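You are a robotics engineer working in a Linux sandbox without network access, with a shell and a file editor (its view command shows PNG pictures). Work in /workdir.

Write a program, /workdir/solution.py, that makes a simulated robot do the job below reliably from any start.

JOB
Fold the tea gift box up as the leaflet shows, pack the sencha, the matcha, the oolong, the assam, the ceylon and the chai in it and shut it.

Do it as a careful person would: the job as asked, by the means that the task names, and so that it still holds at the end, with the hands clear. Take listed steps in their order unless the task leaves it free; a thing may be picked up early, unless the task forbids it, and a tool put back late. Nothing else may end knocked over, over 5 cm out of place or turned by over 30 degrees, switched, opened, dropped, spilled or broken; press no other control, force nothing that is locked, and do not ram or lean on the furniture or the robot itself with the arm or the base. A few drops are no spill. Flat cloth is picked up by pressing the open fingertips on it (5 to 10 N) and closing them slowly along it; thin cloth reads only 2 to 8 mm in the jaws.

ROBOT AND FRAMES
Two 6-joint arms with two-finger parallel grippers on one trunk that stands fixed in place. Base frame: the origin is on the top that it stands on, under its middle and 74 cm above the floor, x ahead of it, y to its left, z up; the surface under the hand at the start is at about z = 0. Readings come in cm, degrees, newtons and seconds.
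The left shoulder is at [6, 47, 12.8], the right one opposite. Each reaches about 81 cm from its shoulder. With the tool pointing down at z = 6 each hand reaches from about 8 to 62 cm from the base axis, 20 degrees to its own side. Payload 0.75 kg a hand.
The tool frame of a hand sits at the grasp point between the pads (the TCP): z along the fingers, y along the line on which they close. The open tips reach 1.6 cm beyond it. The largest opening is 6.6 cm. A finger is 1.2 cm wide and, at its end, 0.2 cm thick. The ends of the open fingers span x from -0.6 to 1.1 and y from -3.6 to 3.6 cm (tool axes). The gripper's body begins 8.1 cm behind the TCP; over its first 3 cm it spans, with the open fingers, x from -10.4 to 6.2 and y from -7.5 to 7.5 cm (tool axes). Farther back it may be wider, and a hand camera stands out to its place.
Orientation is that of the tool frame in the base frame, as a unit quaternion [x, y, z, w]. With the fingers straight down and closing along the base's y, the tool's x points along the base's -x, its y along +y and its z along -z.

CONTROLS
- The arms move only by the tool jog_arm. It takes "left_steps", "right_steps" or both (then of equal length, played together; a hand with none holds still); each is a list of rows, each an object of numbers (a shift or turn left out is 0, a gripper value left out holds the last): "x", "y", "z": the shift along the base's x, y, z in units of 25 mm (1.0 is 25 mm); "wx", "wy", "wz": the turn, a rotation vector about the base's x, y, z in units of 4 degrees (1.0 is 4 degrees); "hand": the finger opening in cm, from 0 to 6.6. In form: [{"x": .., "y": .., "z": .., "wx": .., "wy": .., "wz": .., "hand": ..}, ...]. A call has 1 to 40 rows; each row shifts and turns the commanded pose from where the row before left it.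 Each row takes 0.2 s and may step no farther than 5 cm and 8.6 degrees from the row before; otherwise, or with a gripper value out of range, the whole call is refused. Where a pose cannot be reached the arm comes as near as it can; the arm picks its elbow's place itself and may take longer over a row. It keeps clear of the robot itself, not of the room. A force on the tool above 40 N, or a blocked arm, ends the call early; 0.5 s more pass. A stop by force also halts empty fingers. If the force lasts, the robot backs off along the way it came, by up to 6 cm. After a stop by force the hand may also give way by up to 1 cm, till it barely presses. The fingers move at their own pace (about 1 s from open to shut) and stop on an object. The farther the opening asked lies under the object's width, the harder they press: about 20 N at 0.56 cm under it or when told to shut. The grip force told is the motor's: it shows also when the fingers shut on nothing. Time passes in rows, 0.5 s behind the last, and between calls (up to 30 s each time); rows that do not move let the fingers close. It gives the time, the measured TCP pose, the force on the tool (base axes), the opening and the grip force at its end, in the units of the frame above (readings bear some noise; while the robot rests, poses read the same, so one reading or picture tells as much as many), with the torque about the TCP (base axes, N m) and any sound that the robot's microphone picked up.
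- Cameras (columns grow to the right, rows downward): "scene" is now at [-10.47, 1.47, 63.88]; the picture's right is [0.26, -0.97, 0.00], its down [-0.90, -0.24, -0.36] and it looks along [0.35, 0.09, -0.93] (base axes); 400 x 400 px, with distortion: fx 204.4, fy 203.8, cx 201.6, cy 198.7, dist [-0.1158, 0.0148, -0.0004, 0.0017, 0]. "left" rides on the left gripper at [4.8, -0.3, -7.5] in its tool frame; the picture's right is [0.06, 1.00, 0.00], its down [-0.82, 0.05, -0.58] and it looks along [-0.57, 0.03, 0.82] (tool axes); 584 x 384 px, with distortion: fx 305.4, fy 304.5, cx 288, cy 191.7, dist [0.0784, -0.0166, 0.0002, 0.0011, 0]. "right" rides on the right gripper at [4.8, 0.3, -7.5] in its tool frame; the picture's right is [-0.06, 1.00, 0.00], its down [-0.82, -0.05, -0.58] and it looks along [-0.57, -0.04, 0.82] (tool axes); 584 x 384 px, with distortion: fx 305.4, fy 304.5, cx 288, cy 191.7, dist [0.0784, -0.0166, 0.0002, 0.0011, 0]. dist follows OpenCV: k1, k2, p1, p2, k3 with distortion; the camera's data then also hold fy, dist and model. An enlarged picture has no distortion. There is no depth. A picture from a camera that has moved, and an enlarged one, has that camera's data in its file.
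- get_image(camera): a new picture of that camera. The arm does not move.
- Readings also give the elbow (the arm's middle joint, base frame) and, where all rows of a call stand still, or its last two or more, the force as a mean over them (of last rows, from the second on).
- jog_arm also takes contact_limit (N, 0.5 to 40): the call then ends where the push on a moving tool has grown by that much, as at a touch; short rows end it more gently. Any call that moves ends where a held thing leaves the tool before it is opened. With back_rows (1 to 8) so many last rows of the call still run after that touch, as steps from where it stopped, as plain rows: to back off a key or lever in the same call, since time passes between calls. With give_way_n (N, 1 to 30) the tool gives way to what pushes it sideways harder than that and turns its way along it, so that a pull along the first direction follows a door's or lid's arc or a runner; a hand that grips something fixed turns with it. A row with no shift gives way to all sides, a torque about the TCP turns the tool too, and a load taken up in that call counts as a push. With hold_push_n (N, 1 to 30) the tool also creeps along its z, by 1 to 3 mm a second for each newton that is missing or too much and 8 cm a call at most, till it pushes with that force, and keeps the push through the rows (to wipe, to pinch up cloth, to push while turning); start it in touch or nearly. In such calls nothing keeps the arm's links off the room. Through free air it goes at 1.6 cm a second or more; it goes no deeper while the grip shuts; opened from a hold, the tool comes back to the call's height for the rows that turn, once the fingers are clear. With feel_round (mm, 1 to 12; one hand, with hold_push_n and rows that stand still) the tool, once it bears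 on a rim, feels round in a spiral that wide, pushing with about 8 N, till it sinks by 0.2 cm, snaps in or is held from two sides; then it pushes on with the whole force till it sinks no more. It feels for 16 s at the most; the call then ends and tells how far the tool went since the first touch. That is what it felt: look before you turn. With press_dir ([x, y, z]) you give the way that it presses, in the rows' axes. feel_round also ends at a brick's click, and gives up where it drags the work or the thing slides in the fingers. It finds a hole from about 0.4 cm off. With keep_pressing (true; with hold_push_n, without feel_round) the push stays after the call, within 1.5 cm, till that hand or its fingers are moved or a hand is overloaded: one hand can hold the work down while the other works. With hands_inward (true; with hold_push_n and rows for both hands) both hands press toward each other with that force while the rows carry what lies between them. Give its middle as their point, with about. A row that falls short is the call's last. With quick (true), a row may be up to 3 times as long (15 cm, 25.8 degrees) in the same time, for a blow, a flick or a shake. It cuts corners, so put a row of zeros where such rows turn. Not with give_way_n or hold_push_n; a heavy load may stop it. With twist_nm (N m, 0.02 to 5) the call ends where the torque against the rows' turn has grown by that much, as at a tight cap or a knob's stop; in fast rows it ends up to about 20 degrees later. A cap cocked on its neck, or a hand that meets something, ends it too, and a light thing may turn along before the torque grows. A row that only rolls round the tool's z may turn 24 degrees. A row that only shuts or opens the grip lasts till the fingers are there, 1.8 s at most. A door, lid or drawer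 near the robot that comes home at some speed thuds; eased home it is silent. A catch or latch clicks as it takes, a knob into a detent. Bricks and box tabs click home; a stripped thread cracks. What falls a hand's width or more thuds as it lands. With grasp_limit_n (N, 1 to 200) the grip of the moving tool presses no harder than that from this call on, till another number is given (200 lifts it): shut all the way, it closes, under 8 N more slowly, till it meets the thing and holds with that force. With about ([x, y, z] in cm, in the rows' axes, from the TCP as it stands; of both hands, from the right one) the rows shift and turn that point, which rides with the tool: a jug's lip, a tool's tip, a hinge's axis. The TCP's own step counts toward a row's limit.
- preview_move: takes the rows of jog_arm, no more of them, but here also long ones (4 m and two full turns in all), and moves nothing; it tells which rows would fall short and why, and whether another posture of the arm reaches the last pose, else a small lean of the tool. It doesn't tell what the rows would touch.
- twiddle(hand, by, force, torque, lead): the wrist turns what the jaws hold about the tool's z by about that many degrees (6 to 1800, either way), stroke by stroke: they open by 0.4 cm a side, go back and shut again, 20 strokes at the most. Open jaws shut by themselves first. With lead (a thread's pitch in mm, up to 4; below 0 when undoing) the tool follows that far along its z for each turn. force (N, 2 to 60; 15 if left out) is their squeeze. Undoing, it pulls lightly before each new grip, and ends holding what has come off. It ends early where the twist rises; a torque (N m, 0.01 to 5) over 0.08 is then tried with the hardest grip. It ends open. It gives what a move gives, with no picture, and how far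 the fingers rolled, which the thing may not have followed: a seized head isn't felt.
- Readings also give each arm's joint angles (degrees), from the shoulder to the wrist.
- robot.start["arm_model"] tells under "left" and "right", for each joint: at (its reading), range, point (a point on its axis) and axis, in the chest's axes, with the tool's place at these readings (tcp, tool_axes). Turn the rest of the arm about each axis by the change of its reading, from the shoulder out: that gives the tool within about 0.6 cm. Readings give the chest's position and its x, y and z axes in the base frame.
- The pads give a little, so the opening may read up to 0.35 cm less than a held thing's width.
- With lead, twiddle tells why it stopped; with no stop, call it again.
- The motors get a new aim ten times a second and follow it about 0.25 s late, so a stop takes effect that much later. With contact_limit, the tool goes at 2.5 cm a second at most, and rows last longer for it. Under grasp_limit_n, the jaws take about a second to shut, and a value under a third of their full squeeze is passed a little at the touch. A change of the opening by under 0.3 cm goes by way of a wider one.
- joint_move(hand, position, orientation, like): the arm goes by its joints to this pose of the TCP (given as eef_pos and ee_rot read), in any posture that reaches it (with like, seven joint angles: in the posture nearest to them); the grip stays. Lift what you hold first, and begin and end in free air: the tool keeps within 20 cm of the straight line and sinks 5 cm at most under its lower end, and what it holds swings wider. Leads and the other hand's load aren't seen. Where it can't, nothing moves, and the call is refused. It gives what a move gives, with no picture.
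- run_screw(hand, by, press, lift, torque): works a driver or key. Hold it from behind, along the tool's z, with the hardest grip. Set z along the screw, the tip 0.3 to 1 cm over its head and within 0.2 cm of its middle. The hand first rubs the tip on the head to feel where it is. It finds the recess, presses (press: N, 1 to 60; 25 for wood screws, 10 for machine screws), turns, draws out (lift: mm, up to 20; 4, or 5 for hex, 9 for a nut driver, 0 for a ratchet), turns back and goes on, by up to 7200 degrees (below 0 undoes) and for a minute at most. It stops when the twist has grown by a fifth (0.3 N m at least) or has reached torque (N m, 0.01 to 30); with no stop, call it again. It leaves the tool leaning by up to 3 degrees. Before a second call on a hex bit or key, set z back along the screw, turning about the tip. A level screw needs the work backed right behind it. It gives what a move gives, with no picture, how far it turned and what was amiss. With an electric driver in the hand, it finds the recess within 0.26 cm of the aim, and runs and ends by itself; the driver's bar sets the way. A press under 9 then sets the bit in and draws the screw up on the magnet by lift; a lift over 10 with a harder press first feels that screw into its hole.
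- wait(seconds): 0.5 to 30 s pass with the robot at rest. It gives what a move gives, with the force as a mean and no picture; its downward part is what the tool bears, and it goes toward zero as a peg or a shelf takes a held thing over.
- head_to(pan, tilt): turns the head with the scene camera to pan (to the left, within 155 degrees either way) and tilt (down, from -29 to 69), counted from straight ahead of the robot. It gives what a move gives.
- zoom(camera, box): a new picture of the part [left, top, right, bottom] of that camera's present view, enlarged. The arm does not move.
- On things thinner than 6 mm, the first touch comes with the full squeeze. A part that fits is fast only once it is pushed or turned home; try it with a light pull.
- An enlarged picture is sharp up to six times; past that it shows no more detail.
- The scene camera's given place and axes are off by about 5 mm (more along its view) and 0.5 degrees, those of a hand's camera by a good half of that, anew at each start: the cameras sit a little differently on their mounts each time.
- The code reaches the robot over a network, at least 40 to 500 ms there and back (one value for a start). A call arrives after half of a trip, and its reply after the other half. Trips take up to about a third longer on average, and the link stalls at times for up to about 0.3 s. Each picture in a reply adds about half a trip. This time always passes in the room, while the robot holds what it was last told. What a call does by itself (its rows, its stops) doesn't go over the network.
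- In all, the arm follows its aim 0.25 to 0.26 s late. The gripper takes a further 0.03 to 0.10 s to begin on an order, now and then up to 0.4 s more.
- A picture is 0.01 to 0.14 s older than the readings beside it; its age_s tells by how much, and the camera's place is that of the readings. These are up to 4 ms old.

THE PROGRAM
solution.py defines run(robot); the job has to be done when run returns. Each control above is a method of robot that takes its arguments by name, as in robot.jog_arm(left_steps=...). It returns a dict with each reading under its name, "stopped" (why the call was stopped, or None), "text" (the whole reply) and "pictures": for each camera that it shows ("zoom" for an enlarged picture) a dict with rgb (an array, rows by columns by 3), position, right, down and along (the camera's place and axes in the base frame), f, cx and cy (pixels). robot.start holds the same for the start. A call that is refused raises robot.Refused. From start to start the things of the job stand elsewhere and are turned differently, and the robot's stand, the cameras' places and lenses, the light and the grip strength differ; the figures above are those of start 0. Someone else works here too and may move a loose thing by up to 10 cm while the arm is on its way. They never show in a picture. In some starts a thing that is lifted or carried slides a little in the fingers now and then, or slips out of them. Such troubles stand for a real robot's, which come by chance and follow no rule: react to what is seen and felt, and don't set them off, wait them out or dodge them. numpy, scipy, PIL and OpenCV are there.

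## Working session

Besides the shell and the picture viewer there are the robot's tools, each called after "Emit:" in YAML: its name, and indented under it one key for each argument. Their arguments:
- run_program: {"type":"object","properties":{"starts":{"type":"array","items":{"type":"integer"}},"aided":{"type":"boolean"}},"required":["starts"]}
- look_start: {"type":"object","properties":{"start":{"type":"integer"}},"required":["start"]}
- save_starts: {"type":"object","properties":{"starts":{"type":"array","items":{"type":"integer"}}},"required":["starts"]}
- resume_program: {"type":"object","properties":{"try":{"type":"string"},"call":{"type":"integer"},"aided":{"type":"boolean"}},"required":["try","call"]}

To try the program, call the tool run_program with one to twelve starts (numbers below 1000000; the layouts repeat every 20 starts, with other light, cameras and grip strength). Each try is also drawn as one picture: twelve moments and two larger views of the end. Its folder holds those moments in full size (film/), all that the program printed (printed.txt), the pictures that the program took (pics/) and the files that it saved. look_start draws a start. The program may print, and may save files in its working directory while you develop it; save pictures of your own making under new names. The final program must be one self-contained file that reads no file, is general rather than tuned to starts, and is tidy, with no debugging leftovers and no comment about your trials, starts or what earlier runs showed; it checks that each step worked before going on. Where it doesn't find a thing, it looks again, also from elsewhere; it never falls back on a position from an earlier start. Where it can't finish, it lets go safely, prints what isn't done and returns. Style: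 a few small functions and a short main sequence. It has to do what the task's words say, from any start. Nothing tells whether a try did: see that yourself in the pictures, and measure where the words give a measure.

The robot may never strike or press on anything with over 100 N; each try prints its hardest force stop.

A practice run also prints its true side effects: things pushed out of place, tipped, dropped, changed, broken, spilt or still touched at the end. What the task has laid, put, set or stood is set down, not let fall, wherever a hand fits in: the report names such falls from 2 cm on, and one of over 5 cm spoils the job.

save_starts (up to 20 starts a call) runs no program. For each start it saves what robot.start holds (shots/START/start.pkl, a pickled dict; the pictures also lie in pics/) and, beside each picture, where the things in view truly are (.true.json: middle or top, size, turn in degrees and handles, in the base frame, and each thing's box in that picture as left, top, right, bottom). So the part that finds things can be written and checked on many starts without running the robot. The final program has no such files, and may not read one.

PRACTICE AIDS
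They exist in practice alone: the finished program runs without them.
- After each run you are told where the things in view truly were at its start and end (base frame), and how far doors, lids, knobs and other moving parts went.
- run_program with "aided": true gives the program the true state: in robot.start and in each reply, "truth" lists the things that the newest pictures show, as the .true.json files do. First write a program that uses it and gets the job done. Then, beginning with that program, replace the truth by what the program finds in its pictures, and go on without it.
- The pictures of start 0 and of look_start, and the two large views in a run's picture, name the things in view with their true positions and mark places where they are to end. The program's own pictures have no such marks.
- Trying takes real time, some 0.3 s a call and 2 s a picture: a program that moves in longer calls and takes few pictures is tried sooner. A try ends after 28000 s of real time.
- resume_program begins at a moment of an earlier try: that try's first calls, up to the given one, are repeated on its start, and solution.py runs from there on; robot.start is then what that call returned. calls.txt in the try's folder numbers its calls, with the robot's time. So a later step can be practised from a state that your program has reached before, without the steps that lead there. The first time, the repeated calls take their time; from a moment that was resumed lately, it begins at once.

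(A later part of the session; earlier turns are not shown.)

```bash
cd /workdir && cat base.py vis.py arm.py dbg.py mk.sh
```

```text
import cv2
import numpy as np
from scipy.linalg import block_diag
from scipy.ndimage import gaussian_filter1d, map_coordinates, maximum_filter1d
from scipy.optimize import least_squares
from scipy.spatial.transform import Rotation

SIDE = {"left": 1, "right": -1}
UP = np.array([0.0, 0.0, 1.0])

# ---------------------------------------------------------------- geometry


def unit(v):
    return np.asarray(v, float) / np.linalg.norm(v)


def turn(axis, degrees):
    return cv2.Rodrigues(unit(axis) * np.radians(degrees))[0]


def pose(position, axes=np.eye(3)):
    frame = np.eye(4)
    frame[:3, :3], frame[:3, 3] = axes, position
    return frame


def turn_about(point, axis, degrees):
    axes = turn(axis, degrees)
    return pose(point - axes @ point, axes)


def carry(frame, points):
    return np.asarray(points, float) @ frame[:3, :3].T + frame[:3, 3]


def nudge(six, pivot):
    """A shift (cm) and a turn (rotation vector, degrees) about the pivot."""
    axes = cv2.Rodrigues(np.radians(six[3:]))[0]
    return pose(six[:3] + pivot - axes @ pivot, axes)


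def between(start, end):
    """The shift and turn that take one pose to another."""
    return np.r_[end[:3, 3] - start[:3, 3], Rotation.from_matrix(end[:3, :3] @ start[:3, :3].T).as_rotvec(degrees=True)]


# ---------------------------------------------------------------- the box

CARD = 0.3


def mirrored(half):
    """The whole outline of a panel from its left half."""
    return half + [(x, -y) for x, y in half[::-1]]


def box_panels():
    """name: (parent, point on the crease, its axis, outline in the flat blank).

    Box axes: x toward the lid, y to the left. The outline's closing edge is the crease."""
    fore, aft = (0, 1, 0), (0, -1, 0)
    panels = {
        "floor": (None, (0, 0), fore, mirrored([(-6.65, 8.15), (6.65, 8.15)])),
        "front": ("floor", (-6.65, 0), fore, mirrored([(-6.65, 8.15), (-11.15, 8.15)])),
        "rim": ("front", (-11.15, 0), fore, mirrored([(-11.15, 7.75), (-11.8, 7.75)])),
        "inner": ("rim", (-11.8, 0), fore, mirrored(
            [(-11.8, 7.75), (-15.95, 7.45), (-15.95, 6.15), (-16.25, 5.95), (-16.25, 2.8), (-15.95, 2.6)])),
        "back": ("floor", (6.65, 0), aft, mirrored([(6.65, 8.07), (11.15, 8.07)])),
        "lid": ("back", (11.15, 0), aft, mirrored([(11.15, 7.7), (23.4, 7.7)])),
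        "flap": ("lid", (23.4, 0), aft, mirrored([(23.4, 7.1), (27.0, 6.0)])),
    }
    pairs = {
        "side": ("floor", (0, 8.15), None, [(-6.3, 8.15), (-6.3, 12.5), (6.3, 12.5), (6.3, 8.15)]),
        "front ear": ("side", (-6.3, 0), fore,
                      [(-6.3, 8.35), (-12.05, 8.35), (-12.05, 11.3), (-10.1, 12.35), (-6.3, 12.35)]),
        "back ear": ("side", (6.3, 0), aft, [(6.3, 8.35), (11.45, 8.35), (11.45, 11.35), (9.6, 12.35), (6.3, 12.35)]),
        "wing": ("lid", (0, 7.7), None, [(11.65, 7.7), (11.9, 8.45), (12.4, 9.2), (13.3, 10.0), (14.45, 10.7),
                                         (15.75, 11.3), (21.25, 11.3), (22.6, 7.7)]),
    }
    for hand, s in SIDE.items():
        for name, (parent, (x, y), axis, outline) in pairs.items():
            parent = f"{hand} side" if parent == "side" else parent
            panels[f"{hand} {name}"] = (parent, (x, s * y), axis or (s, 0, 0), [(u, s * v) for u, v in outline])
    return panels


PANELS = box_panels()
NAMES = list(PANELS)
SLOTS = [[(-6.13, s * 2.6), (-6.13, s * 6.2), (-5.68, s * 6.2), (-5.68, s * 2.6)] for s in (1, -1)]


def panel_frames(state):
    """Where each panel is: 4x4 maps from the flat blank to the table."""
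    frames = {}
    for name, (parent, point, axis, _) in PANELS.items():
        if parent is None:
            frames[name] = pose([state["x"], state["y"], 0], turn(UP, state["yaw"]))
        else:
            frames[name] = frames[parent] @ turn_about([*point, CARD / 2], axis, state[name])
    return frames


def inside(outline, xy):
    """Which of the points lie in the polygon."""
    a = np.array(outline, float)
    b = np.roll(a, -1, 0)
    x, y = xy[:, :1], xy[:, 1:2]
    cross = a[:, 0] + (y - a[:, 1]) * (b[:, 0] - a[:, 0]) / (b[:, 1] - a[:, 1] + 1e-12)
    return (((a[:, 1] > y) != (b[:, 1] > y)) & (x < cross)).sum(1) % 2 == 1


def cut_edges(gap=0.35):
    """Points along the cut edges of the blank: their panel, place and outward direction."""
    found = []
    rings = [(name, PANELS[name][3]) for name in NAMES] + [("floor", slot) for slot in SLOTS]
    for name, ring in rings:
        for a, b in zip(np.array(ring), np.roll(ring, -1, 0)):
            count = max(1, int(np.linalg.norm(b - a) / gap))
            found += [(NAMES.index(name), a + (b - a) * (k + 0.5) / count, s * unit([b[1] - a[1], a[0] - b[0]]))
                      for k in range(count) for s in (1, -1)]
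    panel, point, out = map(np.array, zip(*found))

    def on_card(xy):
        return np.any([inside(PANELS[n][3], xy) for n in NAMES], 0) & ~np.any([inside(s, xy) for s in SLOTS], 0)

    keep = on_card(point - 0.05 * out) & ~on_card(point + 0.05 * out)
    return panel[keep], point[keep], out[keep]


EDGE_PANEL, EDGE_POINT, EDGE_OUT = cut_edges()

# ---------------------------------------------------------------- seeing


class View:
    """A picture with its camera; `place` maps the camera's axes to the table."""

    def __init__(self, picture, shift=np.eye(4)):
        self.rgb = picture["rgb"]
        axes = Rotation.from_matrix(np.column_stack([picture[k] for k in ("right", "down", "along")])).as_matrix()
        self.place = shift @ pose(picture["position"], axes)
        self.lens = np.array([[picture["f"], 0, picture["cx"]], [0, picture.get("fy", picture["f"]), picture["cy"]],
                              [0, 0, 1]], float)
        self.dist = np.array(picture.get("dist", np.zeros(5)), float)
        grey = cv2.GaussianBlur(self.rgb.astype(np.float32) @ np.float32([0.2, 0.35, 0.45]), (0, 0), 0.7)
        self.light = grey / np.percentile(grey, 95)
        dark = cv2.morphologyEx((self.light < 0.2).astype(np.uint8), cv2.MORPH_OPEN, np.ones((9, 9), np.uint8))
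        self.clear = cv2.erode(1 - dark, np.ones((7, 7), np.uint8), borderValue=0).astype(np.float32)

    def pixels(self, points, place=None):
        p = carry(np.linalg.inv(self.place if place is None else place), points)
        xy = np.clip(p[..., :2] / np.maximum(p[..., 2:], 0.1), -1.6, 1.6)
        x, y, r2 = xy[..., 0], xy[..., 1], (xy ** 2).sum(-1)
        k1, k2, p1, p2, k3 = self.dist
        scale = 1 + r2 * (k1 + r2 * (k2 + r2 * k3))
        bent = np.stack([x * scale + 2 * p1 * x * y + p2 * (r2 + 2 * x * x),
                         y * scale + p1 * (r2 + 2 * y * y) + 2 * p2 * x * y], -1)
        return bent * np.diag(self.lens)[:2] + self.lens[:2, 2]

    def on_plane(self, pixels, height):
        xy = cv2.undistortPoints(np.array(pixels, float).reshape(-1, 1, 2), self.lens, self.dist)[:, 0]
        rays = np.column_stack([xy, np.ones(len(xy))]) @ self.place[:3, :3].T
        return self.place[:3, 3] + rays * (height - self.place[2, 3]) / rays[:, 2:]


def sample(image, pixels):
    return map_coordinates(image, [pixels[..., 1], pixels[..., 0]], order=1, cval=0.0)


def visible_edges(state, eye):
    """The cut edges that the box doesn't hide from the eye: their numbers, and which face shows."""
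    frames = panel_frames(state)
    stack = np.array([frames[n] for n in NAMES])
    eyes = np.array([carry(np.linalg.inv(f), eye) for f in stack])
    level = np.where(eyes[EDGE_PANEL, 2] > CARD / 2, CARD, 0.0)
    flat = np.column_stack([EDGE_POINT, level])
    points = np.einsum("nij,nj->ni", stack[EDGE_PANEL, :3, :3], flat) + stack[EDGE_PANEL, :3, 3]
    seen = np.abs(eyes[EDGE_PANEL, 2] - level) > 0.08 * np.linalg.norm(points - eye, axis=1)
    seen &= (EDGE_PANEL != NAMES.index("flap")) | (EDGE_POINT[:, 0] < 25.5) | (points[:, 2] > 2)  # under the leaflet
    for k, name in enumerate(NAMES):
        local = carry(np.linalg.inv(stack[k]), points)
        for face in (0, CARD):
            share = (face - local[:, 2]) / (eyes[k, 2] - local[:, 2] + 1e-9)
            hit = local + share[:, None] * (eyes[k] - local)
            seen &= ~((share > 0.004) & (share < 1) & (EDGE_PANEL != k) & inside(PANELS[name][3], hit))
    return np.flatnonzero(seen), level[seen]


def edge_pixels(view, state, place, which, level):
    """Where these edge points show in the view, and the outward direction there."""
    frames = panel_frames(state)
    stack = np.array([frames[n] for n in NAMES])[EDGE_PANEL[which]]
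    along = EDGE_OUT[which] @ [[0, 1], [-1, 0]]
    flat = np.stack([np.column_stack([EDGE_POINT[which] + 0.1 * d, level]) for d in (0, along, EDGE_OUT[which])])
    at, on, out = view.pixels(np.einsum("nij,knj->kni", stack[:, :3, :3], flat) + stack[:, :3, 3], place)
    normal = (on - at) @ [[0, 1], [-1, 0]]
    normal /= np.linalg.norm(normal, axis=1, keepdims=True) + 1e-9
    return at, normal * np.sign(((out - at) * normal).sum(1, keepdims=True))


def edge_strength(view, at, normal, reach):
    """How sharply the picture turns darker outward, pixel by pixel along each normal."""
    steps = np.arange(-reach - 1, reach + 2)
    path = at[:, None] + steps[None, :, None] * normal[:, None]
    light, clear = sample(view.light, path), sample(view.clear, path)
    drop = (light[:, :-2] - light[:, 2:]) / (light[:, :-2] + light[:, 2:] + 0.25)
    return drop * (clear[:, 1:-1] > 0.99), clear[:, reach + 1] > 0.99


def fit_box(view, state, loose, spread=None, pivot=None):
    """Lays the box's cut edges on the picture.

    `loose` tells how far each named value of the state may be off, `spread` (6x6) how far the camera may be
    shifted and turned (cm, degrees) about `pivot`. Gives the state, the camera's correction, the share of the
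    edges that were found, and the values' covariance."""
    keys = list(loose)
    pivot = view.place[:3, 3] if pivot is None else pivot
    root = block_diag(np.linalg.cholesky(np.eye(6) * 1e-8 if spread is None else spread), *loose.values())

    def unpack(z):
        v = root @ z
        return {**state, **{k: state[k] + d for k, d in zip(keys, v[6:])}}, nudge(v[:6], pivot)

    def linearised(z):
        now, shift = unpack(z)
        edges = visible_edges(now, (shift @ view.place)[:3, 3])
        at, normal = edge_pixels(view, now, shift @ view.place, *edges)
        near = (np.abs(at - view.lens[:2, 2]) < np.array(view.light.shape[::-1]) / 2 + 60).all(1) | (len(view.dist) == 0)
        slopes = []
        for step in np.eye(len(z)) * 0.01:
            now, shift = unpack(z + step)
            slopes.append(((edge_pixels(view, now, shift @ view.place, *edges)[0] - at) * normal).sum(1) / 0.01)
        return at[near], normal[near], np.array(slopes).T[near]

    def search(z, scale):
        at, normal, slopes = linearised(z)
        reach = int(np.clip(2.5 * scale * np.percentile(np.linalg.norm(slopes, axis=1), 80), 4, 60))
        drop = np.clip(edge_strength(view, at, normal, reach)[0], 0, 0.12)
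        drop = gaussian_filter1d(maximum_filter1d(drop, 1 + 2 * (reach // 12), axis=1), 0.7 + reach / 20, axis=1)
        tries = np.random.default_rng(0).normal(size=(4000, len(z))) * scale
        offsets = np.clip(np.rint(tries @ slopes.T).astype(int), -reach, reach) + reach
        score = drop[np.arange(len(at)), offsets].sum(1) - 0.05 * ((z + tries) ** 2).sum(1)
        return z + tries[np.argsort(-score)[:4]]

    def polish(z):
        for reach in (12, 8, 5, 3, 3):
            at, normal, slopes = linearised(z)
            drop, clear = edge_strength(view, at, normal, reach)
            steps = np.arange(-reach, reach + 1)
            best = np.clip((np.minimum(drop, 0.1 + 0.2 * drop) * (1 - 0.4 * np.abs(steps) / reach)).argmax(1), 1, 2 * reach - 1)
            a, b, c = (drop[np.arange(len(at)), best + k] for k in (-1, 0, 1))
            off = steps[best] + np.clip((a - c) / (2 * (a - 2 * b + c) - 1e-9), -1, 1)
            move = np.zeros(len(z))
            for _ in range(6):
                weight = (b > 0.025) / (1 + ((off - slopes @ move) / max(0.8, reach / 4)) ** 2) ** 2 / 4
                info = slopes.T @ (slopes * weight[:, None]) + np.eye(len(z))
                move = np.linalg.solve(info, slopes.T @ (weight * off) - z)
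            z = z + move
        found = (b > 0.025) & (np.abs(off - slopes @ move) < 1.2)
        return found.sum() - 0.3 * (clear & ~found).sum() - z @ z / 2, z, found.sum(), clear.sum(), info

    zero = np.zeros(len(root))
    starts = [zero] + [search(z, 0.3)[0] for z in search(zero, 1.0)]
    _, z, found, shown, info = max(map(polish, starts), key=lambda result: result[0])
    return (*unpack(z), (found, shown), root @ np.linalg.inv(info) @ root.T)
# ---------------------------------------------------------------- the arms

JOINTS = [0, 1, 3, 4, 5, 6]  # the third of the seven readings is no joint
LAG = np.array([0.2, 0.55, 0.55, 0.4, 0.45, 0.25])  # degrees that friction keeps each joint behind its aim
STIFFNESS = np.array([1.2, 4.5, 4.5, 2.0, 3.0, 1.0])  # N m per degree
PLAY = np.diag([0.08, 0.08, 0.08, 0.4, 0.4, 0.3]) ** 2  # how far the hand strays from its calibration
TIP = np.array([0.39, 0.0, 1.56])  # the middle of the shut fingers' end, in the tool frame
OPEN = 6.6


class Failure(Exception):
    """A step of the job can't be done."""


def finger_edges(width):
    """Points on the fingers' outlines as the hand camera sees them, the edges' directions and the finger's side."""
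    lines = [((0.88, 0, 1.55), (-0.1, 0, 1.57)), ((-0.1, 0, 1.57), (-1.6, 0.41, -2.5)),
             ((1.49, 1.51, -1.5), (0.88, 0.2, 1.55))]
    rows = [(((1 - t) * a + t * b + (0, width / 2, 0)) * (1, s, 1), (b - a) * (1, s, 1), s)
            for s in (1, -1) for a, b in np.array(lines) for t in np.linspace(0.15, 0.85, 10)]
    return map(np.array, zip(*rows))


def camera_mount(view, tool, width):
    """The hand camera's place in the tool frame, found from where the fingers show."""
    mount = np.linalg.inv(tool) @ view.place
    points, along, side = finger_edges(width)
    shift = np.zeros(3)
    for reach in (25, 10, 4):
        at, on, *moved = (view.pixels(points + d, pose(shift) @ mount) for d in (0, 0.01 * along, *(-0.01 * np.eye(3))))
        normal = (on - at) @ [[0, 1], [-1, 0]] * side[:, None]
        normal /= np.linalg.norm(normal, axis=1, keepdims=True)
        steps = np.arange(-reach, reach + 1)
        light = sample(view.light, at[:, None] + steps[None, :, None] * normal[:, None])
        rise = np.maximum(np.diff(light), 0) * (light[:, :-1] < 0.5)
        peak = rise * (np.abs(np.arange(2 * reach) - rise.argmax(1)[:, None]) <= 2)
        off = peak @ (steps[:-1] + 0.5) / (peak.sum(1) + 1e-9)
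        slopes = np.stack([((m - at) * normal).sum(1) / 0.01 for m in moved], 1)
        good = peak.sum(1) > 0.1
        shift += least_squares(lambda d: np.r_[(slopes @ d - off)[good], (shift + d) / 0.3], np.zeros(3), loss="cauchy").x
    return pose(shift) @ mount


class Arm:
    """One arm: where its hand truly is, and which aims take it along a way."""

    def __init__(self, hand, start):
        self.hand, self.side = hand, SIDE[hand]
        model = start["arm_model"][hand]
        self.zero, self.range, self.axes, self.points = (
            np.array(model[k], float)[JOINTS] for k in ("at", "range", "axis", "point"))
        self.points += start["chest position"]
        self.home = pose(np.add(model["tcp"], start["chest position"]),
                         Rotation.from_matrix(np.transpose(model["tool_axes"])).as_matrix())
        self.bias = np.zeros(9)  # of the six joints and of the arm's foot
        self.bias_spread = np.diag([1.2, 1.2, 1.2, 2.5, 2, 2.5, 0.6, 0.6, 0.3]) ** 2
        self.stray = np.zeros(6)
        self.sag = np.array([0, -0.5, -0.45, 0, -0.15, 0])  # degrees that its weight takes each joint off its aim
        self.read(start)
        self.restart()
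        self.mount = camera_mount(View(start["pictures"][hand]), self.reading, self.width)

    def chain(self, joints):
        """The tool's pose at these joint angles, and how each joint shifts and turns it (per degree)."""
        frame, axes, points = np.eye(4), [], []
        for axis, point, angle in zip(self.axes, self.points, joints - self.zero):
            axes.append(frame[:3, :3] @ axis)
            points.append(carry(frame, point))
            frame = frame @ turn_about(point, axis, angle)
        tool = frame @ self.home
        return tool, np.hstack([np.radians(np.cross(axes, tool[:3, 3] - points)), axes]).T

    def solve(self, target, joints):
        """The joint angles near the given ones that put the tool at the target."""
        weight = np.array([1, 1, 1, 0.3, 0.3, 0.3])
        for _ in range(40):
            tool, slopes = self.chain(joints)
            miss, slopes = between(tool, target) * weight, slopes * weight[:, None]
            if np.abs(miss).max() < 0.004:
                break
            step = np.linalg.solve(slopes.T @ slopes + 2e-4 * np.eye(6), slopes.T @ miss)
            joints = np.clip(joints + step / max(1, np.abs(step).max() / 15), *self.range.T)
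        return joints

    def true_pose(self, joints):
        tool = pose(self.bias[6:]) @ self.chain(joints + self.bias[:6])[0]
        return nudge(self.stray, tool[:3, 3]) @ tool

    def joints_for(self, target, joints):
        target = pose(-self.bias[6:]) @ nudge(-self.stray, target[:3, 3]) @ target
        return self.solve(target, joints + self.bias[:6]) - self.bias[:6]

    def read(self, reply):
        self.reading = pose(reply[self.hand + "_eef_pos"], Rotation.from_quat(reply[self.hand + "_ee_rot"]).as_matrix())
        self.joints = self.solve(self.reading, np.array(reply[self.hand + "_joint angles"])[JOINTS])
        self.tool = self.true_pose(self.joints)
        self.width = reply[self.hand + "_width"]
        self.force = np.array(reply[self.hand + "_wrist_force"])

    def row(self, target, push):
        """The row that takes the tool to this true pose, pushing with that force, in spite of friction."""
        wish = self.joints_for(target, self.wish)
        lean = np.degrees(self.chain(wish)[1][:3].T @ push) / 100 / STIFFNESS
        self.drag = np.clip(self.drag + (wish + lean - self.wish - self.lean) / 0.12, -1, 1)
        self.wish, self.lean, self.goal, self.push = wish, lean, target, push
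        step = between(self.aim, self.chain(wish + lean + LAG * self.drag + self.sag)[0])
        step /= max(1, np.linalg.norm(step[:3]) / 4.9, np.linalg.norm(step[3:]) / 8.5)
        self.aim = nudge(step, self.aim[:3, 3]) @ self.aim
        return dict(zip(("x", "y", "z", "wx", "wy", "wz"), (step / [2.5, 2.5, 2.5, 4, 4, 4]).tolist()))

    def restart(self):
        """Goes on from where the arm stands."""
        self.aim, self.goal, self.wish = self.reading, self.tool, self.joints
        self.push, self.lean, self.drag = np.zeros(3), np.zeros(6), np.zeros(6)

    def learn_sag(self):
        """After a move through free air: aims off by what the joints fell short."""
        self.sag = np.clip(self.sag + 0.5 * np.clip(self.wish - self.joints, -0.6, 0.6), -1.5, 1.5)

    def tip(self, offset=0.0):
        return carry(self.tool, TIP + (0, offset, 0))


def hand_pose(tip, pointing, closing, offset=0.0):
    """The tool's pose with the fingers' end (or a point `offset` beside it) at `tip`."""
    z = unit(pointing)
    y = unit(closing - z * np.dot(closing, z))
    axes = np.column_stack([np.cross(y, z), y, z])
    return pose(tip - axes @ (TIP + (0, offset, 0)), axes)


class Station:
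    """The robot with its two arms, and what is known of the box."""

    def __init__(self, robot):
        self.robot = robot
        self.arms = {hand: Arm(hand, robot.start) for hand in SIDE}
        self.box = {name: 0.0 for name in NAMES[1:]}

    def take(self, reply):
        for arm in self.arms.values():
            arm.read(reply)
        return reply

    def frame(self, panel="floor"):
        return panel_frames(self.box)[panel]

    def move(self, ways, step=4.0, width=None, free=False, **options):
        """Moves hands in step through lists of true poses, or of (pose, push); `step` is cm a row."""
        ways = {hand: [(self.arms[hand].goal, self.arms[hand].push)]
                + [p if isinstance(p, tuple) else (p, np.zeros(3)) for p in way] for hand, way in ways.items()}
        dense = {hand: [] for hand in ways}
        for k in range(1, max(map(len, ways.values()))):
            legs = {hand: way[min(k - 1, len(way) - 1)] + way[min(k, len(way) - 1)] for hand, way in ways.items()}
            spans = {hand: between(leg[0], leg[2]) for hand, leg in legs.items()}
            count = int(np.ceil(max(max(np.linalg.norm(spans[h][:3]) / step, np.linalg.norm(spans[h][3:]) / 7,
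                                        np.linalg.norm(leg[3] - leg[1]) / 7, 0.5) for h, leg in legs.items())))
            for hand, (start, push, _, end_push) in legs.items():
                dense[hand] += [(nudge(spans[hand] * t, start[:3, 3]) @ start, push + t * (end_push - push))
                                for t in np.arange(1, count + 1) / count]
        for first in range(0, len(next(iter(dense.values()))), 40):
            grip = {hand: {"hand": width[hand]} if hand in (width or {}) else {} for hand in ways}
            rows = {hand + "_steps": [self.arms[hand].row(*p) | grip[hand] for p in way[first:first + 40]]
                    for hand, way in dense.items()}
            reply = self.take(self.robot.jog_arm(**rows, **options))
            if reply["stopped"]:
                for hand in ways:
                    self.arms[hand].restart()
                return reply
        if free:
            for hand in ways:
                self.arms[hand].learn_sag()
        return reply

    def settle(self, hands, within=0.1):
        """Corrects hands that stand in free air till they are at their goals."""
        for _ in range(3):
            off = [h for h in hands if np.linalg.norm(self.arms[h].tool[:3, 3] - self.arms[h].goal[:3, 3]) > within]
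            if not off:
                return
            self.move({hand: [self.arms[hand].goal] for hand in off}, free=True)

    def hand_view(self, hand):
        arm = self.arms[hand]
        view = View(self.robot.get_image(camera=hand)["pictures"][hand])
        view.place = arm.tool @ arm.mount
        return view

    def calibrate(self, hand):
        """Learns from the blank in the hand's picture how the arm truly stands."""
        arm = self.arms[hand]
        arm.stray = np.zeros(6)
        view = self.hand_view(hand)
        slopes = np.hstack([arm.chain(arm.joints)[1], np.eye(6)[:, :3]])
        spread = slopes @ arm.bias_spread @ slopes.T + PLAY
        _, shift, quality, left = fit_box(view, self.box, {}, spread, arm.tool[:3, 3])
        seen = shift @ arm.tool
        gain = arm.bias_spread @ slopes.T @ np.linalg.inv(spread)
        arm.bias += gain @ between(arm.tool, seen)
        arm.bias_spread -= gain @ (spread - left) @ gain.T
        arm.stray = between(arm.true_pose(arm.joints), seen)
        arm.tool = arm.goal = seen
        return quality
def draw(view,state,shift=np.eye(4),col=(255,0,0),im=None,k=1):
    if im is None: im=cv2.resize((255*(view.rgb/255.)**.7).astype(np.uint8),None,fx=k,fy=k,interpolation=cv2.INTER_CUBIC)
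    place=shift@view.place
    at,n=edge_pixels(view,state,place,*visible_edges(state,place[:3,3]))
    for p in at: cv2.circle(im,tuple(np.rint((p+.5)*k-.5).astype(int)),1 if k>1 else 0,col,-1)
    return im
def true_state(truth,state=None):
    s=dict(state or {n:0. for n in NAMES[1:]})
    M={'front wall':'front','wall top':'rim','inner wall':'inner','back wall':'back','lid flap':'flap','left lid wing':'left wing','right lid wing':'right wing'}
    for t in truth or []:
        if t['name']=='tea gift box': s.update(x=t['centre'][0],y=t['centre'][1],yaw=t['yaw']+90)
        elif 'now' in t: n=t['name'][13:]; s[M.get(n,n)]=t['now']
    return s
import pickle
np.set_printoptions(precision=2,suppress=True,linewidth=200)
def fm(v,n=2): return ','.join(f'{x:.{n}f}' for x in v)
def log(*a):
    with open('log.txt','a') as f: print(*a,file=f)
SHORT={'left side':'LS','right side':'RS','left front ear':'LFE','right front ear':'RFE','left back ear':'LBE','right back ear':'RBE','left wing':'LW','right wing':'RW'}
def brief(s): return ' '.join(f'{SHORT.get(k,k)}={v:.1f}' if k in('x','y') else f'{SHORT.get(k,k)}={v:.0f}' for k,v in s.items() if abs(v)>.6 and k in s)
class Spy:
    """wraps robot: counts calls, keeps truth"""
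    def __init__(s,robot): s.robot=robot; s.start=robot.start; s.n=0; s.Refused=robot.Refused; s.true=true_state(robot.start.get('truth')); s.last=robot.start; s.seen={}; s.data=[]
    def __getattr__(s,name):
        def call(**kw):
            s.n+=1; r=getattr(s.robot,name)(**kw); s.last=r
            s.true=true_state(r.get('truth'),s.true); s.seen={k:v for k,v in true_state(r.get('truth'),{'_':0}).items() if k!='_'}
            extra=[l for l in r['text'].split('\n') if l and not l.startswith(('time_s','left','right','chest','head','stopped','stops so','taken')) and 'times; it has' not in l]
            if r.get('stopped'): log('  STOP',r['stopped'][:150])
            if extra: log('  ',str(extra)[:200])
            return r
        return call
def trace(st,label='',hands=('left','right')):
    F=np.linalg.inv(st.frame()) if 'x' in st.box else np.eye(4); out=[]
    for h in hands:
        a=st.arms[h]; out.append(f"{h[0]} {fm(carry(F,a.tip()))} e {fm(F[:3,:3]@(a.tip()-carry(a.goal,TIP)))} F {fm(F[:3,:3]@a.force,0)} w{a.width:.1f}")
    log(f"#{st.robot.n} {st.robot.last.get('time_s','')} {label}",' | '.join(out),'|',brief(st.robot.seen))
def traced(st):
    mv=st.move
    def move(ways,*a,**k):
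        r=mv(ways,*a,**k); trace(st,'',list(ways))
        st.robot.data.append({h:dict(aim=st.arms[h].aim,q=st.arms[h].joints,wish=st.arms[h].wish,drag=st.arms[h].drag,sag=st.arms[h].sag,F=r[h+'_wrist_force'],T=r[h+'_torque'],free=k.get('free',False)) for h in ways})
        return r
    st.move=move
def dump(st): pickle.dump(st.robot.data,open('data.pkl','wb'))
SNAPS={}
def snap(st):
    SNAPS[st.robot.n]=pickle.dumps(({k:v for k,v in st.__dict__.items() if k not in('robot','arms') and not callable(v)},{h:a.__dict__ for h,a in st.arms.items()},st.robot.true))
def begin(robot):
    robot=Spy(robot)
    if STATE is None:
        st=Station(robot)
    else:
        import base64
        d,arms,true=pickle.loads(base64.b64decode(STATE[1])); robot.n=STATE[0]; robot.true=true
        st=Station.__new__(Station); st.__dict__.update(d); st.robot=robot; st.arms={}
        for h,a in arms.items(): st.arms[h]=Arm.__new__(Arm); st.arms[h].__dict__.update({'push':np.zeros(3),'lean':np.zeros(6),**a})
    traced(st)
    for name in ('move','calibrate','hand_view'):
        def wrap(f):
            def g(*a,**k):
                r=f(*a,**k); snap(st); return r
            return g
        setattr(st,name,wrap(getattr(st,name)))
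    return st
def run(robot):
    st=begin(robot)
    try: main(st)
    finally: dump(st); pickle.dump(SNAPS,open('snaps.pkl','wb'))
STATE=None
#!/bin/bash
# mk.sh [-r RUN CALL] exp.py... : build solution.py from the library and an experiment (optionally with a resumed state)
cd /workdir
if [ "$1" = "-r" ]; then R=$2; C=$3; shift 3; fi
cat base.py vis.py arm.py dbg.py "$@" > solution.py
if [ -n "$R" ]; then python3 - <<PY >> solution.py
import pickle,base64,glob
d=pickle.load(open(glob.glob('/workdir/runs/$R*/snaps.pkl')[0],'rb'))
print('STATE=',repr(($C,base64.b64encode(d[$C]).decode())))
PY
fi
```

```bash
cd /workdir && cat e6.py e7.py e9.py fake.py mont.py; ls runs/037_start1 runs/037_start1/film runs/037_start1/pics
```

```text
def main(st):
    robot=st.robot; st.box.update(robot.true); L,R=st.arms['left'],st.arms['right']
    def P(s,x,y,z,tilt,yaw=0,off=0.):
        A=turn([1,0,0],-s*tilt)@turn(UP,s*yaw)
        return st.frame()@hand_pose(np.array([x,s*y,z]),A@-UP,A@[0,1,0],s*off)
    if STATE is None:
        for h,a in st.arms.items():
            T=P(a.side,0,14,14,10)
            q=Rotation.from_matrix(T[:3,:3]).as_quat()
            st.take(robot.joint_move(hand=h,position=T[:3,3].tolist(),orientation=q.tolist()))
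            a.aim=a.goal=T; a.drag[:]=0
        for p in ((-4,11,6,20,-70),(0,11,4,20,0)):
            st.move({'left':[P(1,*p)],'right':[P(-1,*p)]},free=True)
            for h in SIDE: st.calibrate(h)
        st.move({'left':[P(1,0,12.75,1,20,0,3.3)],'right':[P(-1,0,3,1.5,30,-90)]},width={'right':0},free=True)
        st.settle(['left'])
        st.move({'left':[P(1,0,12.7,0,20,0,3.3)],'right':[P(-1,0,3,.3,30,-90)]},step=.4,push={'left':-1*UP,'right':-8*UP})
        st.move({'left':[P(1,0,12.5,0,20,0,3.3)]},push={'left':st.frame()[:3,:3]@[0,-12,-1]})
    B=st.frame()[:3,:3]
    def edge(th,r=4.35): t=np.radians(th); return P(1,0,8.15+r*np.cos(t),.07+r*np.sin(t),20,0,3.3)
    rows=[]
    for th in (10,25,40,55,70,80):
        t=np.radians(th); rows+=L.rows([edge(th)],B@[0,-np.cos(t),-np.sin(t)]*14,None)
    st.take(robot.jog_arm(left_steps=rows)); trace(st)
    st.hand_view('left')
    st.move({'left':[edge(60,7)]},step=1)
    robot.wait(seconds=2); trace(st)
    st.hand_view('left')
def main(st):
    robot=st.robot; L,R=st.arms['left'],st.arms['right']; L.sag=np.array([0.1,-.4,-.45,0,-.15,0]); R.sag=np.array([0.,-.7,-.45,0,-.15,0])
    F0=st.frame(); B=F0[:3,:3]; Y=np.array([0,1.,0])
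    def P(p,tilt=20,n=Y):
        t=np.radians(tilt); return F0@hand_pose(np.array(p),-UP*np.cos(t)-n*np.sin(t),n,3.3)
    def H(x,y,z):
        A=turn([1,0,0],30)@turn(UP,90); return F0@hand_pose(np.array([x,y,z]),A@-UP,A@[0,1,0])
    st.move({'right':[H(0,-3,2),H(0,-9,2),H(0,-9,.4),(H(0,-9,.4),-18*UP)]},step=1.5)
    st.move({'left':[P([0,11.9,0])]},step=.3)
    p0=carry(np.linalg.inv(F0),L.tip(3.3)); log(p0)
    def way(th,F=14):
        T=turn_about([0,-8.15,.15],[1,0,0],th); return P(carry(T,p0)),B@T[:3,:3]@[0,-F,min(th/10,2)]
    st.move({'left':[way(0),way(4),way(12)]},step=.4)
    st.move({'left':[way(20),way(27),way(34)]},step=.8)
    st.move({'left':[pose(B@[0,2,1])@L.goal,P([0,13.5,9])]},step=1)
    st.move({'left':[P([0,13.5,2],35),P([0,13,.3],35),P([0,11.3,.3],35)]},step=1.5)
    st.move({'right':[H(0,-9,2),H(0,-3,3),H(0,-3,.4),(H(0,-3,.4),-18*UP)]},step=1.5)
    def at(th,r=3.2,tilt=35):
        t=np.radians(th); e=np.array([0,np.cos(t),np.sin(t)]); nn=np.array([0,-np.sin(t),np.cos(t)])
        return P(np.array([0,8.15,.15])+r*e-.15*nn,tilt,Y)
    last=10
    for th in (60,90,120,140):
        st.move({'left':[at(a) for a in range(last,th+1,10)]},step=.6)
        last=max(10,th-60)
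        st.move({'left':[at(a) for a in range(th,last-1,-10)]},step=.8)
    st.hand_view('left')
def main(st):
    robot=st.robot; L,R=st.arms['left'],st.arms['right']
    F0=st.frame(); B=F0[:3,:3]; I=np.linalg.inv(F0); Y=np.array([0,1.,0])
    def P(p,tilt=50,az=45):
        n=turn(UP,-az)@Y; t=np.radians(tilt); return F0@hand_pose(np.array(p),-UP*np.cos(t)-n*np.sin(t),n,3.3)
    def tip(): return carry(I,L.tip(3.3))
    def rep(s): log('   ',s,tip(),'q',L.joints)
    st.move({'left':[pose(2*UP)@L.goal,P([10,14,3]),P([10,13.6,1.2])]},step=2,free=True); log(st.calibrate('left')); rep('above')
    st.move({'left':[P([9.8,13.2,.2]),P([8.3,11.8,.1])]},step=.5); rep('under ear')
    st.move({'left':[P([6.8,11.6,.1])]},step=.5); rep('at crease')
    st.move({'left':[P([4,11.4,.1])]},step=.5); rep('under side')
    def at(th,r=3.2,tilt=40,az=25,x=1.):
        t=np.radians(th); e=np.array([0,np.cos(t),np.sin(t)]); nn=np.array([0,-np.sin(t),np.cos(t)])
        return P(np.array([x,8.15,.15])+r*e-.15*nn,tilt,az)
    if robot.seen.get('left side',9)<4: return
    st.move({'left':[at(10,3.,45,35,2.5)]+[at(a) for a in range(20,61,10)]},step=.6); rep('60')
    st.move({'left':[at(a) for a in range(70,101,10)]},step=.6); rep('100')
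    st.move({'left':[at(a) for a in range(90,39,-10)]},step=.8); rep('back')
    st.move({'left':[at(a,tilt=30) for a in range(50,141,10)]},step=.6); rep('140')
    st.move({'left':[at(a,tilt=30) for a in range(130,59,-10)]},step=.8); rep('back')
    st.hand_view('left')
"""kinematic stand-in for the robot, to catch coding errors offline"""
import pickle,numpy as np,sys,os
from scipy.spatial.transform import Rotation
class Refused(Exception): pass
class Fake:
    Refused=Refused
    def __init__(s,S,n=1):
        import json
        s.S=S; s.start=pickle.load(open(f'/workdir/shots/{n}/start.pkl','rb')); s.start['truth']=json.load(open(f'/workdir/shots/{n}/pics/000_scene.true.json'))['things']
        s.r=dict(s.start); s.arms={h:S.Arm(h,s.start) for h in S.SIDE}; s.t=0; s.trail=[]
    def set(s,h,T):
        a=s.arms[h]; q=a.solve(T,a.joints); A=a.chain(q)[0]; e=s.S.between(A,T)
        if np.abs(e).max()>.1: print('UNREACHED',h,T[:3,3].round(1),e.round(1),q.round(0))
        if np.abs(q-a.joints).max()>30: print('JUMP',h,T[:3,3].round(1),(q-a.joints).round(0),q.round(0))
        a.aim=T; a.joints=q; s.r[h+'_eef_pos']=list(A[:3,3]); s.r[h+'_ee_rot']=list(Rotation.from_matrix(A[:3,:3]).as_quat()); s.r[h+'_joint angles']=list(np.insert(q,2,0))
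    def reply(s): s.r['time_s']=round(s.t,1); return dict(s.r)
    def jog_arm(s,left_steps=None,right_steps=None,**k):
        for h,rows in (('left',left_steps),('right',right_steps)):
            for row in rows or []:
                v=np.array([row.get(k,0) for k in ('x','y','z','wx','wy','wz')])*[2.5,2.5,2.5,4,4,4]
                assert np.linalg.norm(v[:3])<=5 and np.linalg.norm(v[3:])<=8.6 and len(rows)<=40
                a=s.arms[h]; s.set(h,s.S.nudge(v,a.aim[:3,3])@a.aim)
                if 'hand' in row: s.r[h+'_width']=row['hand']
        s.t+=.2*len(left_steps or right_steps)+.7
        return s.reply()
    def joint_move(s,hand,position,orientation,**k):
        s.arms[hand].joints=s.arms[hand].solve(s.S.pose(position,Rotation.from_quat(orientation).as_matrix()),s.arms[hand].joints)
        s.set(hand,s.S.pose(position,Rotation.from_quat(orientation).as_matrix())); return s.reply()
    def __getattr__(s,n): return lambda **k: s.reply()
if __name__=='__main__':
    sys.path.insert(0,'/workdir'); import solution as S
    os.makedirs('/tmp/f',exist_ok=True); os.chdir('/tmp/f'); open('log.txt','w')
    S.fit_box=lambda view,state,loose,spread=None,pivot=None:(state,np.eye(4),(200,200),np.eye(6+len(loose))*1e-3)
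    f=Fake(S,int(sys.argv[1]) if len(sys.argv)>1 else 1); S.run(f); print('time',f.t)
import sys,cv2,glob,numpy as np
# usage: mont.py RUN cols height name... (numbers or globs)
run=sorted(glob.glob(f'/workdir/runs/{int(sys.argv[1]):03d}_*' if sys.argv[1].isdigit() else '/workdir/runs/'+sys.argv[1]+'*'))[0]
cols=int(sys.argv[2]); H=int(sys.argv[3]); fs=[]
for a in sys.argv[4:]:
    if a.isdigit(): fs+=sorted(glob.glob(f'{run}/pics/{int(a):03d}_*.png'))
    else: fs+=sorted(glob.glob(f'{run}/{a}'))
ims=[]
for f in fs:
    im=cv2.imread(f); im=cv2.resize(im,None,fx=H/im.shape[0],fy=H/im.shape[0],interpolation=cv2.INTER_CUBIC if H>im.shape[0] else cv2.INTER_AREA)
    im=(255*(im/255.)**0.7).astype(np.uint8)
    cv2.putText(im,f.split('/')[-1][:-4],(4,16),0,0.55,(0,255,255),1); ims.append(im)
rows=[np.hstack(ims[i:i+cols]) for i in range(0,len(ims),cols)]
W=max(r.shape[1] for r in rows)
cv2.imwrite('/tmp/m0.png',np.vstack([np.pad(r,((0,0),(0,W-r.shape[1]),(0,0))) for r in rows]))
print(len(ims),'pics')
runs/037_start1:
calls.txt
data.pkl
film
film.png
log.txt
pics
printed.txt
snaps.pkl
solution.py

runs/037_start1/film:
00_38s.png
01_38s.png
02_45s.png
03_45s.png
04_45s.png
05_52s.png
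06_52s.png
07_59s.png
08_59s.png
09_59s.png
10_63s.png
11_63s.png

runs/037_start1/pics:
028_left.json
028_left.png
030_left.json
030_left.png
042_left.json
042_left.png
```

View /workdir/runs/037_start1/film.png

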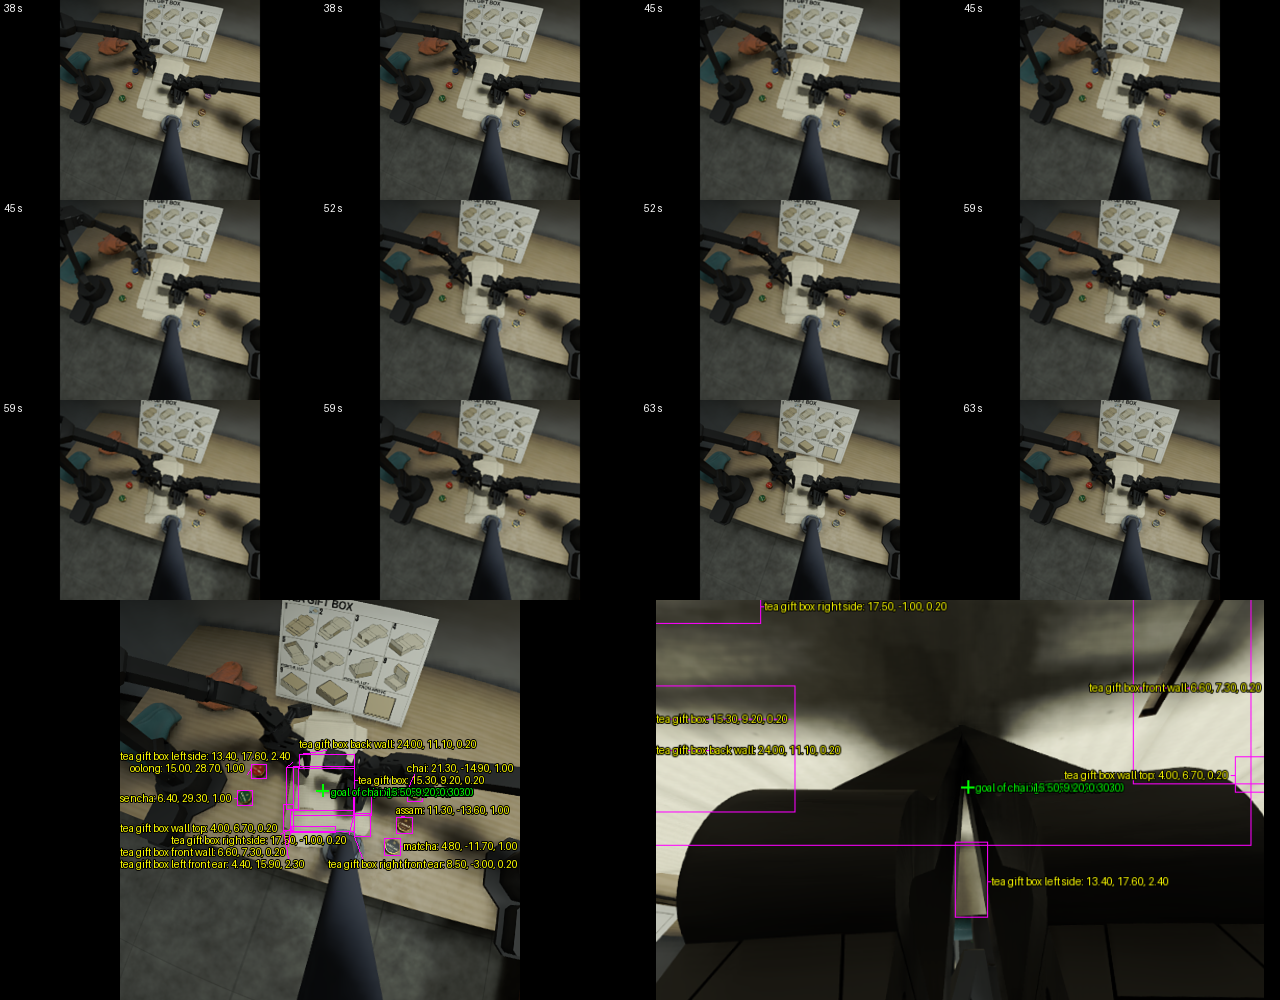

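```bash
cd /workdir && cat runs/037_start1/log.txt; cat runs/019*/log.txt; cat e8.py; ls start0/pics shots/1/pics
```

```text
#20 41.0  l 8.63,12.17,3.57 e 0.13,0.07,-0.16 F 1,-0,3 w6.6 | x=16.7 y=9.0 yaw=3 LBE=15
(np.int64(210), np.int64(248))
    above [10.23 13.63  1.02] q [ 24.12  14.42 124.99  50.11  69.84 -49.05]
#22 44.9  l 7.12,10.41,2.58 e 0.32,0.11,-0.04 F 5,-2,-3 w6.6 | x=16.7 y=9.0 yaw=3 LBE=15
    under ear [ 8.6  11.94  0.06] q [ 28.02  15.29 126.64  53.63  66.5  -49.08]
#23 46.9  l 5.74,10.24,2.56 e 0.44,0.14,-0.07 F 6,-2,-2 w6.6 | x=16.7 y=9.0 yaw=3 LBE=25 LS=1
    at crease [ 7.22 11.76  0.04] q [ 29.58  13.89 129.15  55.15  65.02 -49.86]
#24 49.0  l 3.86,10.14,2.57 e 1.36,0.24,-0.05 F 10,-1,-3 w6.6 | x=16.6 y=9.0 yaw=4 LBE=24 LS=12
    under side [ 5.38 11.66  0.07] q [ 31.8   10.95 133.51  57.98  61.84 -51.06]
#25 52.1  l 0.15,8.17,4.71 e 0.22,0.58,-0.26 F 1,4,-8 w6.6 | x=15.2 y=9.2 yaw=12 LS=66 LBE=17
    60 [ 1.2  10.5   2.62] q [ 47.5   -6.02 142.42  59.45  41.91 -20.1 ]
#26 53.9  l 0.11,5.94,5.09 e 0.18,0.49,-0.36 F -3,16,4 w6.6 | x=15.2 y=9.2 yaw=12 LS=108 LBE=17 front=1 back=-4 RFE=1
    100 [1.11 8.3  3.02] q [ 51.12  -3.83 138.63  58.52  40.42 -14.68]
#27 56.2  l -0.03,8.45,4.22 e 0.04,0.04,0.01 F 2,0,3 w6.6 | x=15.2 y=9.2 yaw=12 LS=58 LBE=16 front=1 RFE=1
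    back [ 1.04 10.74  2.1 ] q [ 47.1   -5.68 143.85  62.12  41.28 -24.08]
#28 59.4  l 0.10,3.67,3.99 e 0.31,0.47,0.02 F -3,17,12 w6.6 | x=15.3 y=9.2 yaw=12 LS=141 LBE=-10 front=1 RFE=1 rim=1
    140 [1.23 6.3  2.36] q [ 59.17   0.29 131.3   41.45  36.56   6.91]
#29 62.0  l -0.30,7.26,4.63 e -0.09,-0.03,0.13 F 2,-5,1 w6.6 | x=15.3 y=9.2 yaw=12 LS=78 LBE=-2 front=1 RFE=1 rim=1
    back [0.9  9.84 2.97] q [ 55.76  -6.13 137.46  42.    38.65   2.1 ]
#12 24.8  l 9.05,9.36,2.10 e -0.12,-0.03,-0.03 F 1,-1,3 w6.6 | x=16.7 y=9.0 yaw=3
(np.int64(122), np.int64(123))
#14 28.8  l 9.40,8.86,1.18 e 0.66,0.26,0.05 F -4,12,9 w6.6 | x=16.7 y=9.0 yaw=3
[10.78 11.64  0.05] -0.06047658071652962
#15 31.9  l 9.19,8.67,2.71 e 0.08,-0.08,-0.05 F 10,15,-2 w6.6 | x=16.7 y=9.0 yaw=3 LBE=13 LS=8
#16 33.9  l 8.78,8.38,3.97 e 0.13,-0.23,0.16 F 11,14,2 w6.6 | x=16.7 y=9.0 yaw=3 LBE=25 LS=12
#17 35.8  l 8.06,8.12,5.01 e 0.14,-0.37,0.29 F 12,7,6 w6.6 | x=16.7 y=9.0 yaw=3 LBE=39 LS=13
#18 38.0  l 8.69,10.16,4.60 e 0.06,0.35,-0.12 F 4,-5,-2 w6.6 | x=16.7 y=9.0 yaw=3 LBE=15
def main(st):
    robot=st.robot; L,R=st.arms['left'],st.arms['right']; L.sag=np.array([0.1,-.4,-.45,0,-.15,0])
    F0=st.frame(); B=F0[:3,:3]; Y=np.array([0,1.,0])
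    def P(p,tilt=20,roll=0):
        A=turn(UP,-roll)@turn([0,1,0],roll)@turn([1,0,0],-tilt); return F0@hand_pose(np.array(p),A@-UP,A@Y,3.3)
    for tilt,roll,z in ((8,0,-.1),(11,0,-.1),(14,0,-.1),(10,4,-.1),(11,0,-.3)):
        log('tilt',tilt,roll,z)
        st.move({'left':[P([0,13,1.],tilt,roll),P([0,12.85,.8],tilt,roll),P([0,12.75,z/2],tilt,roll),P([0,11.7,z],tilt,roll)]},step=.5)
        log(carry(np.linalg.inv(F0),L.tip(3.3)))
        if robot.seen.get('left side',0)>2: break
shots/1/pics:
000_left.json
000_left.png
000_left.true.json
000_right.json
000_right.png
000_right.true.json
000_scene.json
000_scene.png
000_scene.true.json

start0/pics:
000_left.json
000_left.png
000_right.json
000_right.png
000_scene.json
000_scene.png
```

View /workdir/start0/pics/000_scene.png

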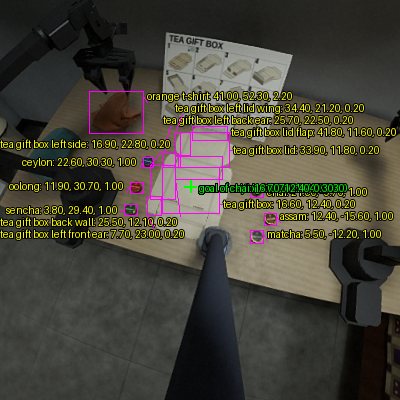

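```bash
cd /workdir && ls pics runs | head -80; ls runs/001*/pics
```

```text
pics:

runs:
002_start0
003_start0
004_start1
005_start1
006_start1
006_start10
006_start18
006_start5
007_start1
008_start10
008_start26
009_start1
010_start1
011_start1
012_start1
013_start1
014_start1
015_start1
016_start1
017_start1
018_start1
019_start1
020_start1
021_start1
022_start1
023_start1
024_start1
025_start1
026_start1
027_start1
028_start1
029_start1
030_start1
031_start1
032_start1
033_start1
034_start1
035_start1
036_start1
037_start1ls: cannot access 'runs/001*/pics': No such file or directory
```

```bash
cd /workdir && ls runs/002*/pics runs/003*/pics; cat tools.py | head -60
```

```text
runs/002_start0/pics:
000_left.json
000_left.png
000_right.json
000_right.png
000_scene.json
000_scene.png
002_scene.json
002_scene.png
003_zoom.json
003_zoom.png
004_zoom.json
004_zoom.png
005_zoom.json
005_zoom.png
006_zoom.json
006_zoom.png
007_zoom.json
007_zoom.png
009_scene.json
009_scene.png
010_zoom.json
010_zoom.png
011_zoom.json
011_zoom.png

runs/003_start0/pics:
000_left.json
000_left.png
000_right.json
000_right.png
000_scene.json
000_scene.png
005_left.json
005_left.png
006_right.json
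006_right.png
007_scene.json
007_scene.png
008_zoom.json
008_zoom.png
009_zoom.json
009_zoom.png
011_left.json
011_left.png
012_right.json
012_right.png
013_scene.json
013_scene.png
import numpy as np, cv2, json
def load(path):
    p=json.load(open(path+'.json'))
    for k in ('position','right','down','along'): p[k]=np.array(p[k],float)
    p['rgb']=cv2.imread(path+'.png')[:,:,::-1].copy()
    return p
def project(p,P):
    d=np.asarray(P,float)-p['position']
    z=d@p['along']; x=d@p['right']/z; y=d@p['down']/z
    if 'dist' in p:
        k1,k2,p1,p2,k3=p['dist']; r2=x*x+y*y
        s=1+k1*r2+k2*r2*r2+k3*r2**3
        x,y=x*s+2*p1*x*y+p2*(r2+2*x*x), y*s+p1*(r2+2*y*y)+2*p2*x*y
    return np.stack([x*p['f']+p['cx'],y*p.get('fy',p['f'])+p['cy']],-1)
def rect(p,c,yaw,xr,yr,z=0.3,s=30):
    # rows: box x from xr[1] down to xr[0]; cols: box y from yr[1] to yr[0]
    X,Y=np.meshgrid(np.arange(xr[1],xr[0],-1/s),np.arange(yr[1],yr[0],-1/s),indexing='ij')
    a=np.radians(yaw)
    P=np.stack([c[0]+X*np.cos(a)-Y*np.sin(a),c[1]+X*np.sin(a)+Y*np.cos(a),np.full_like(X,z)],-1)
    uv=project(p,P).astype(np.float32)
    return cv2.remap(p['rgb'],uv[...,0],uv[...,1],cv2.INTER_CUBIC)
def grid(im,xr,yr,s=30):
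    im=im.copy()
    for x in range(int(np.ceil(xr[0])),int(xr[1])+1):
        r=int(round((xr[1]-x)*s)); cv2.line(im,(0,r),(12,r),(255,0,0),1); cv2.putText(im,str(x),(14,r+4),0,0.4,(255,255,0),1)
        for y in range(int(np.ceil(yr[0])),int(yr[1])+1):
            cv2.circle(im,(int(round((yr[1]-y)*s)),r),1,(255,0,0),-1)
    for y in range(int(np.ceil(yr[0])),int(yr[1])+1):
        c=int(round((yr[1]-y)*s)); cv2.putText(im,str(y),(c-6,12),0,0.4,(255,255,0),1)
    return im
def show(im,name='/tmp/m0.png'): cv2.imwrite(name,im[:,:,::-1])
```

```bash
cd /workdir && python3 mont.py 2 3 520 3 4 5 6 7 10
```

```text
6 pics
```

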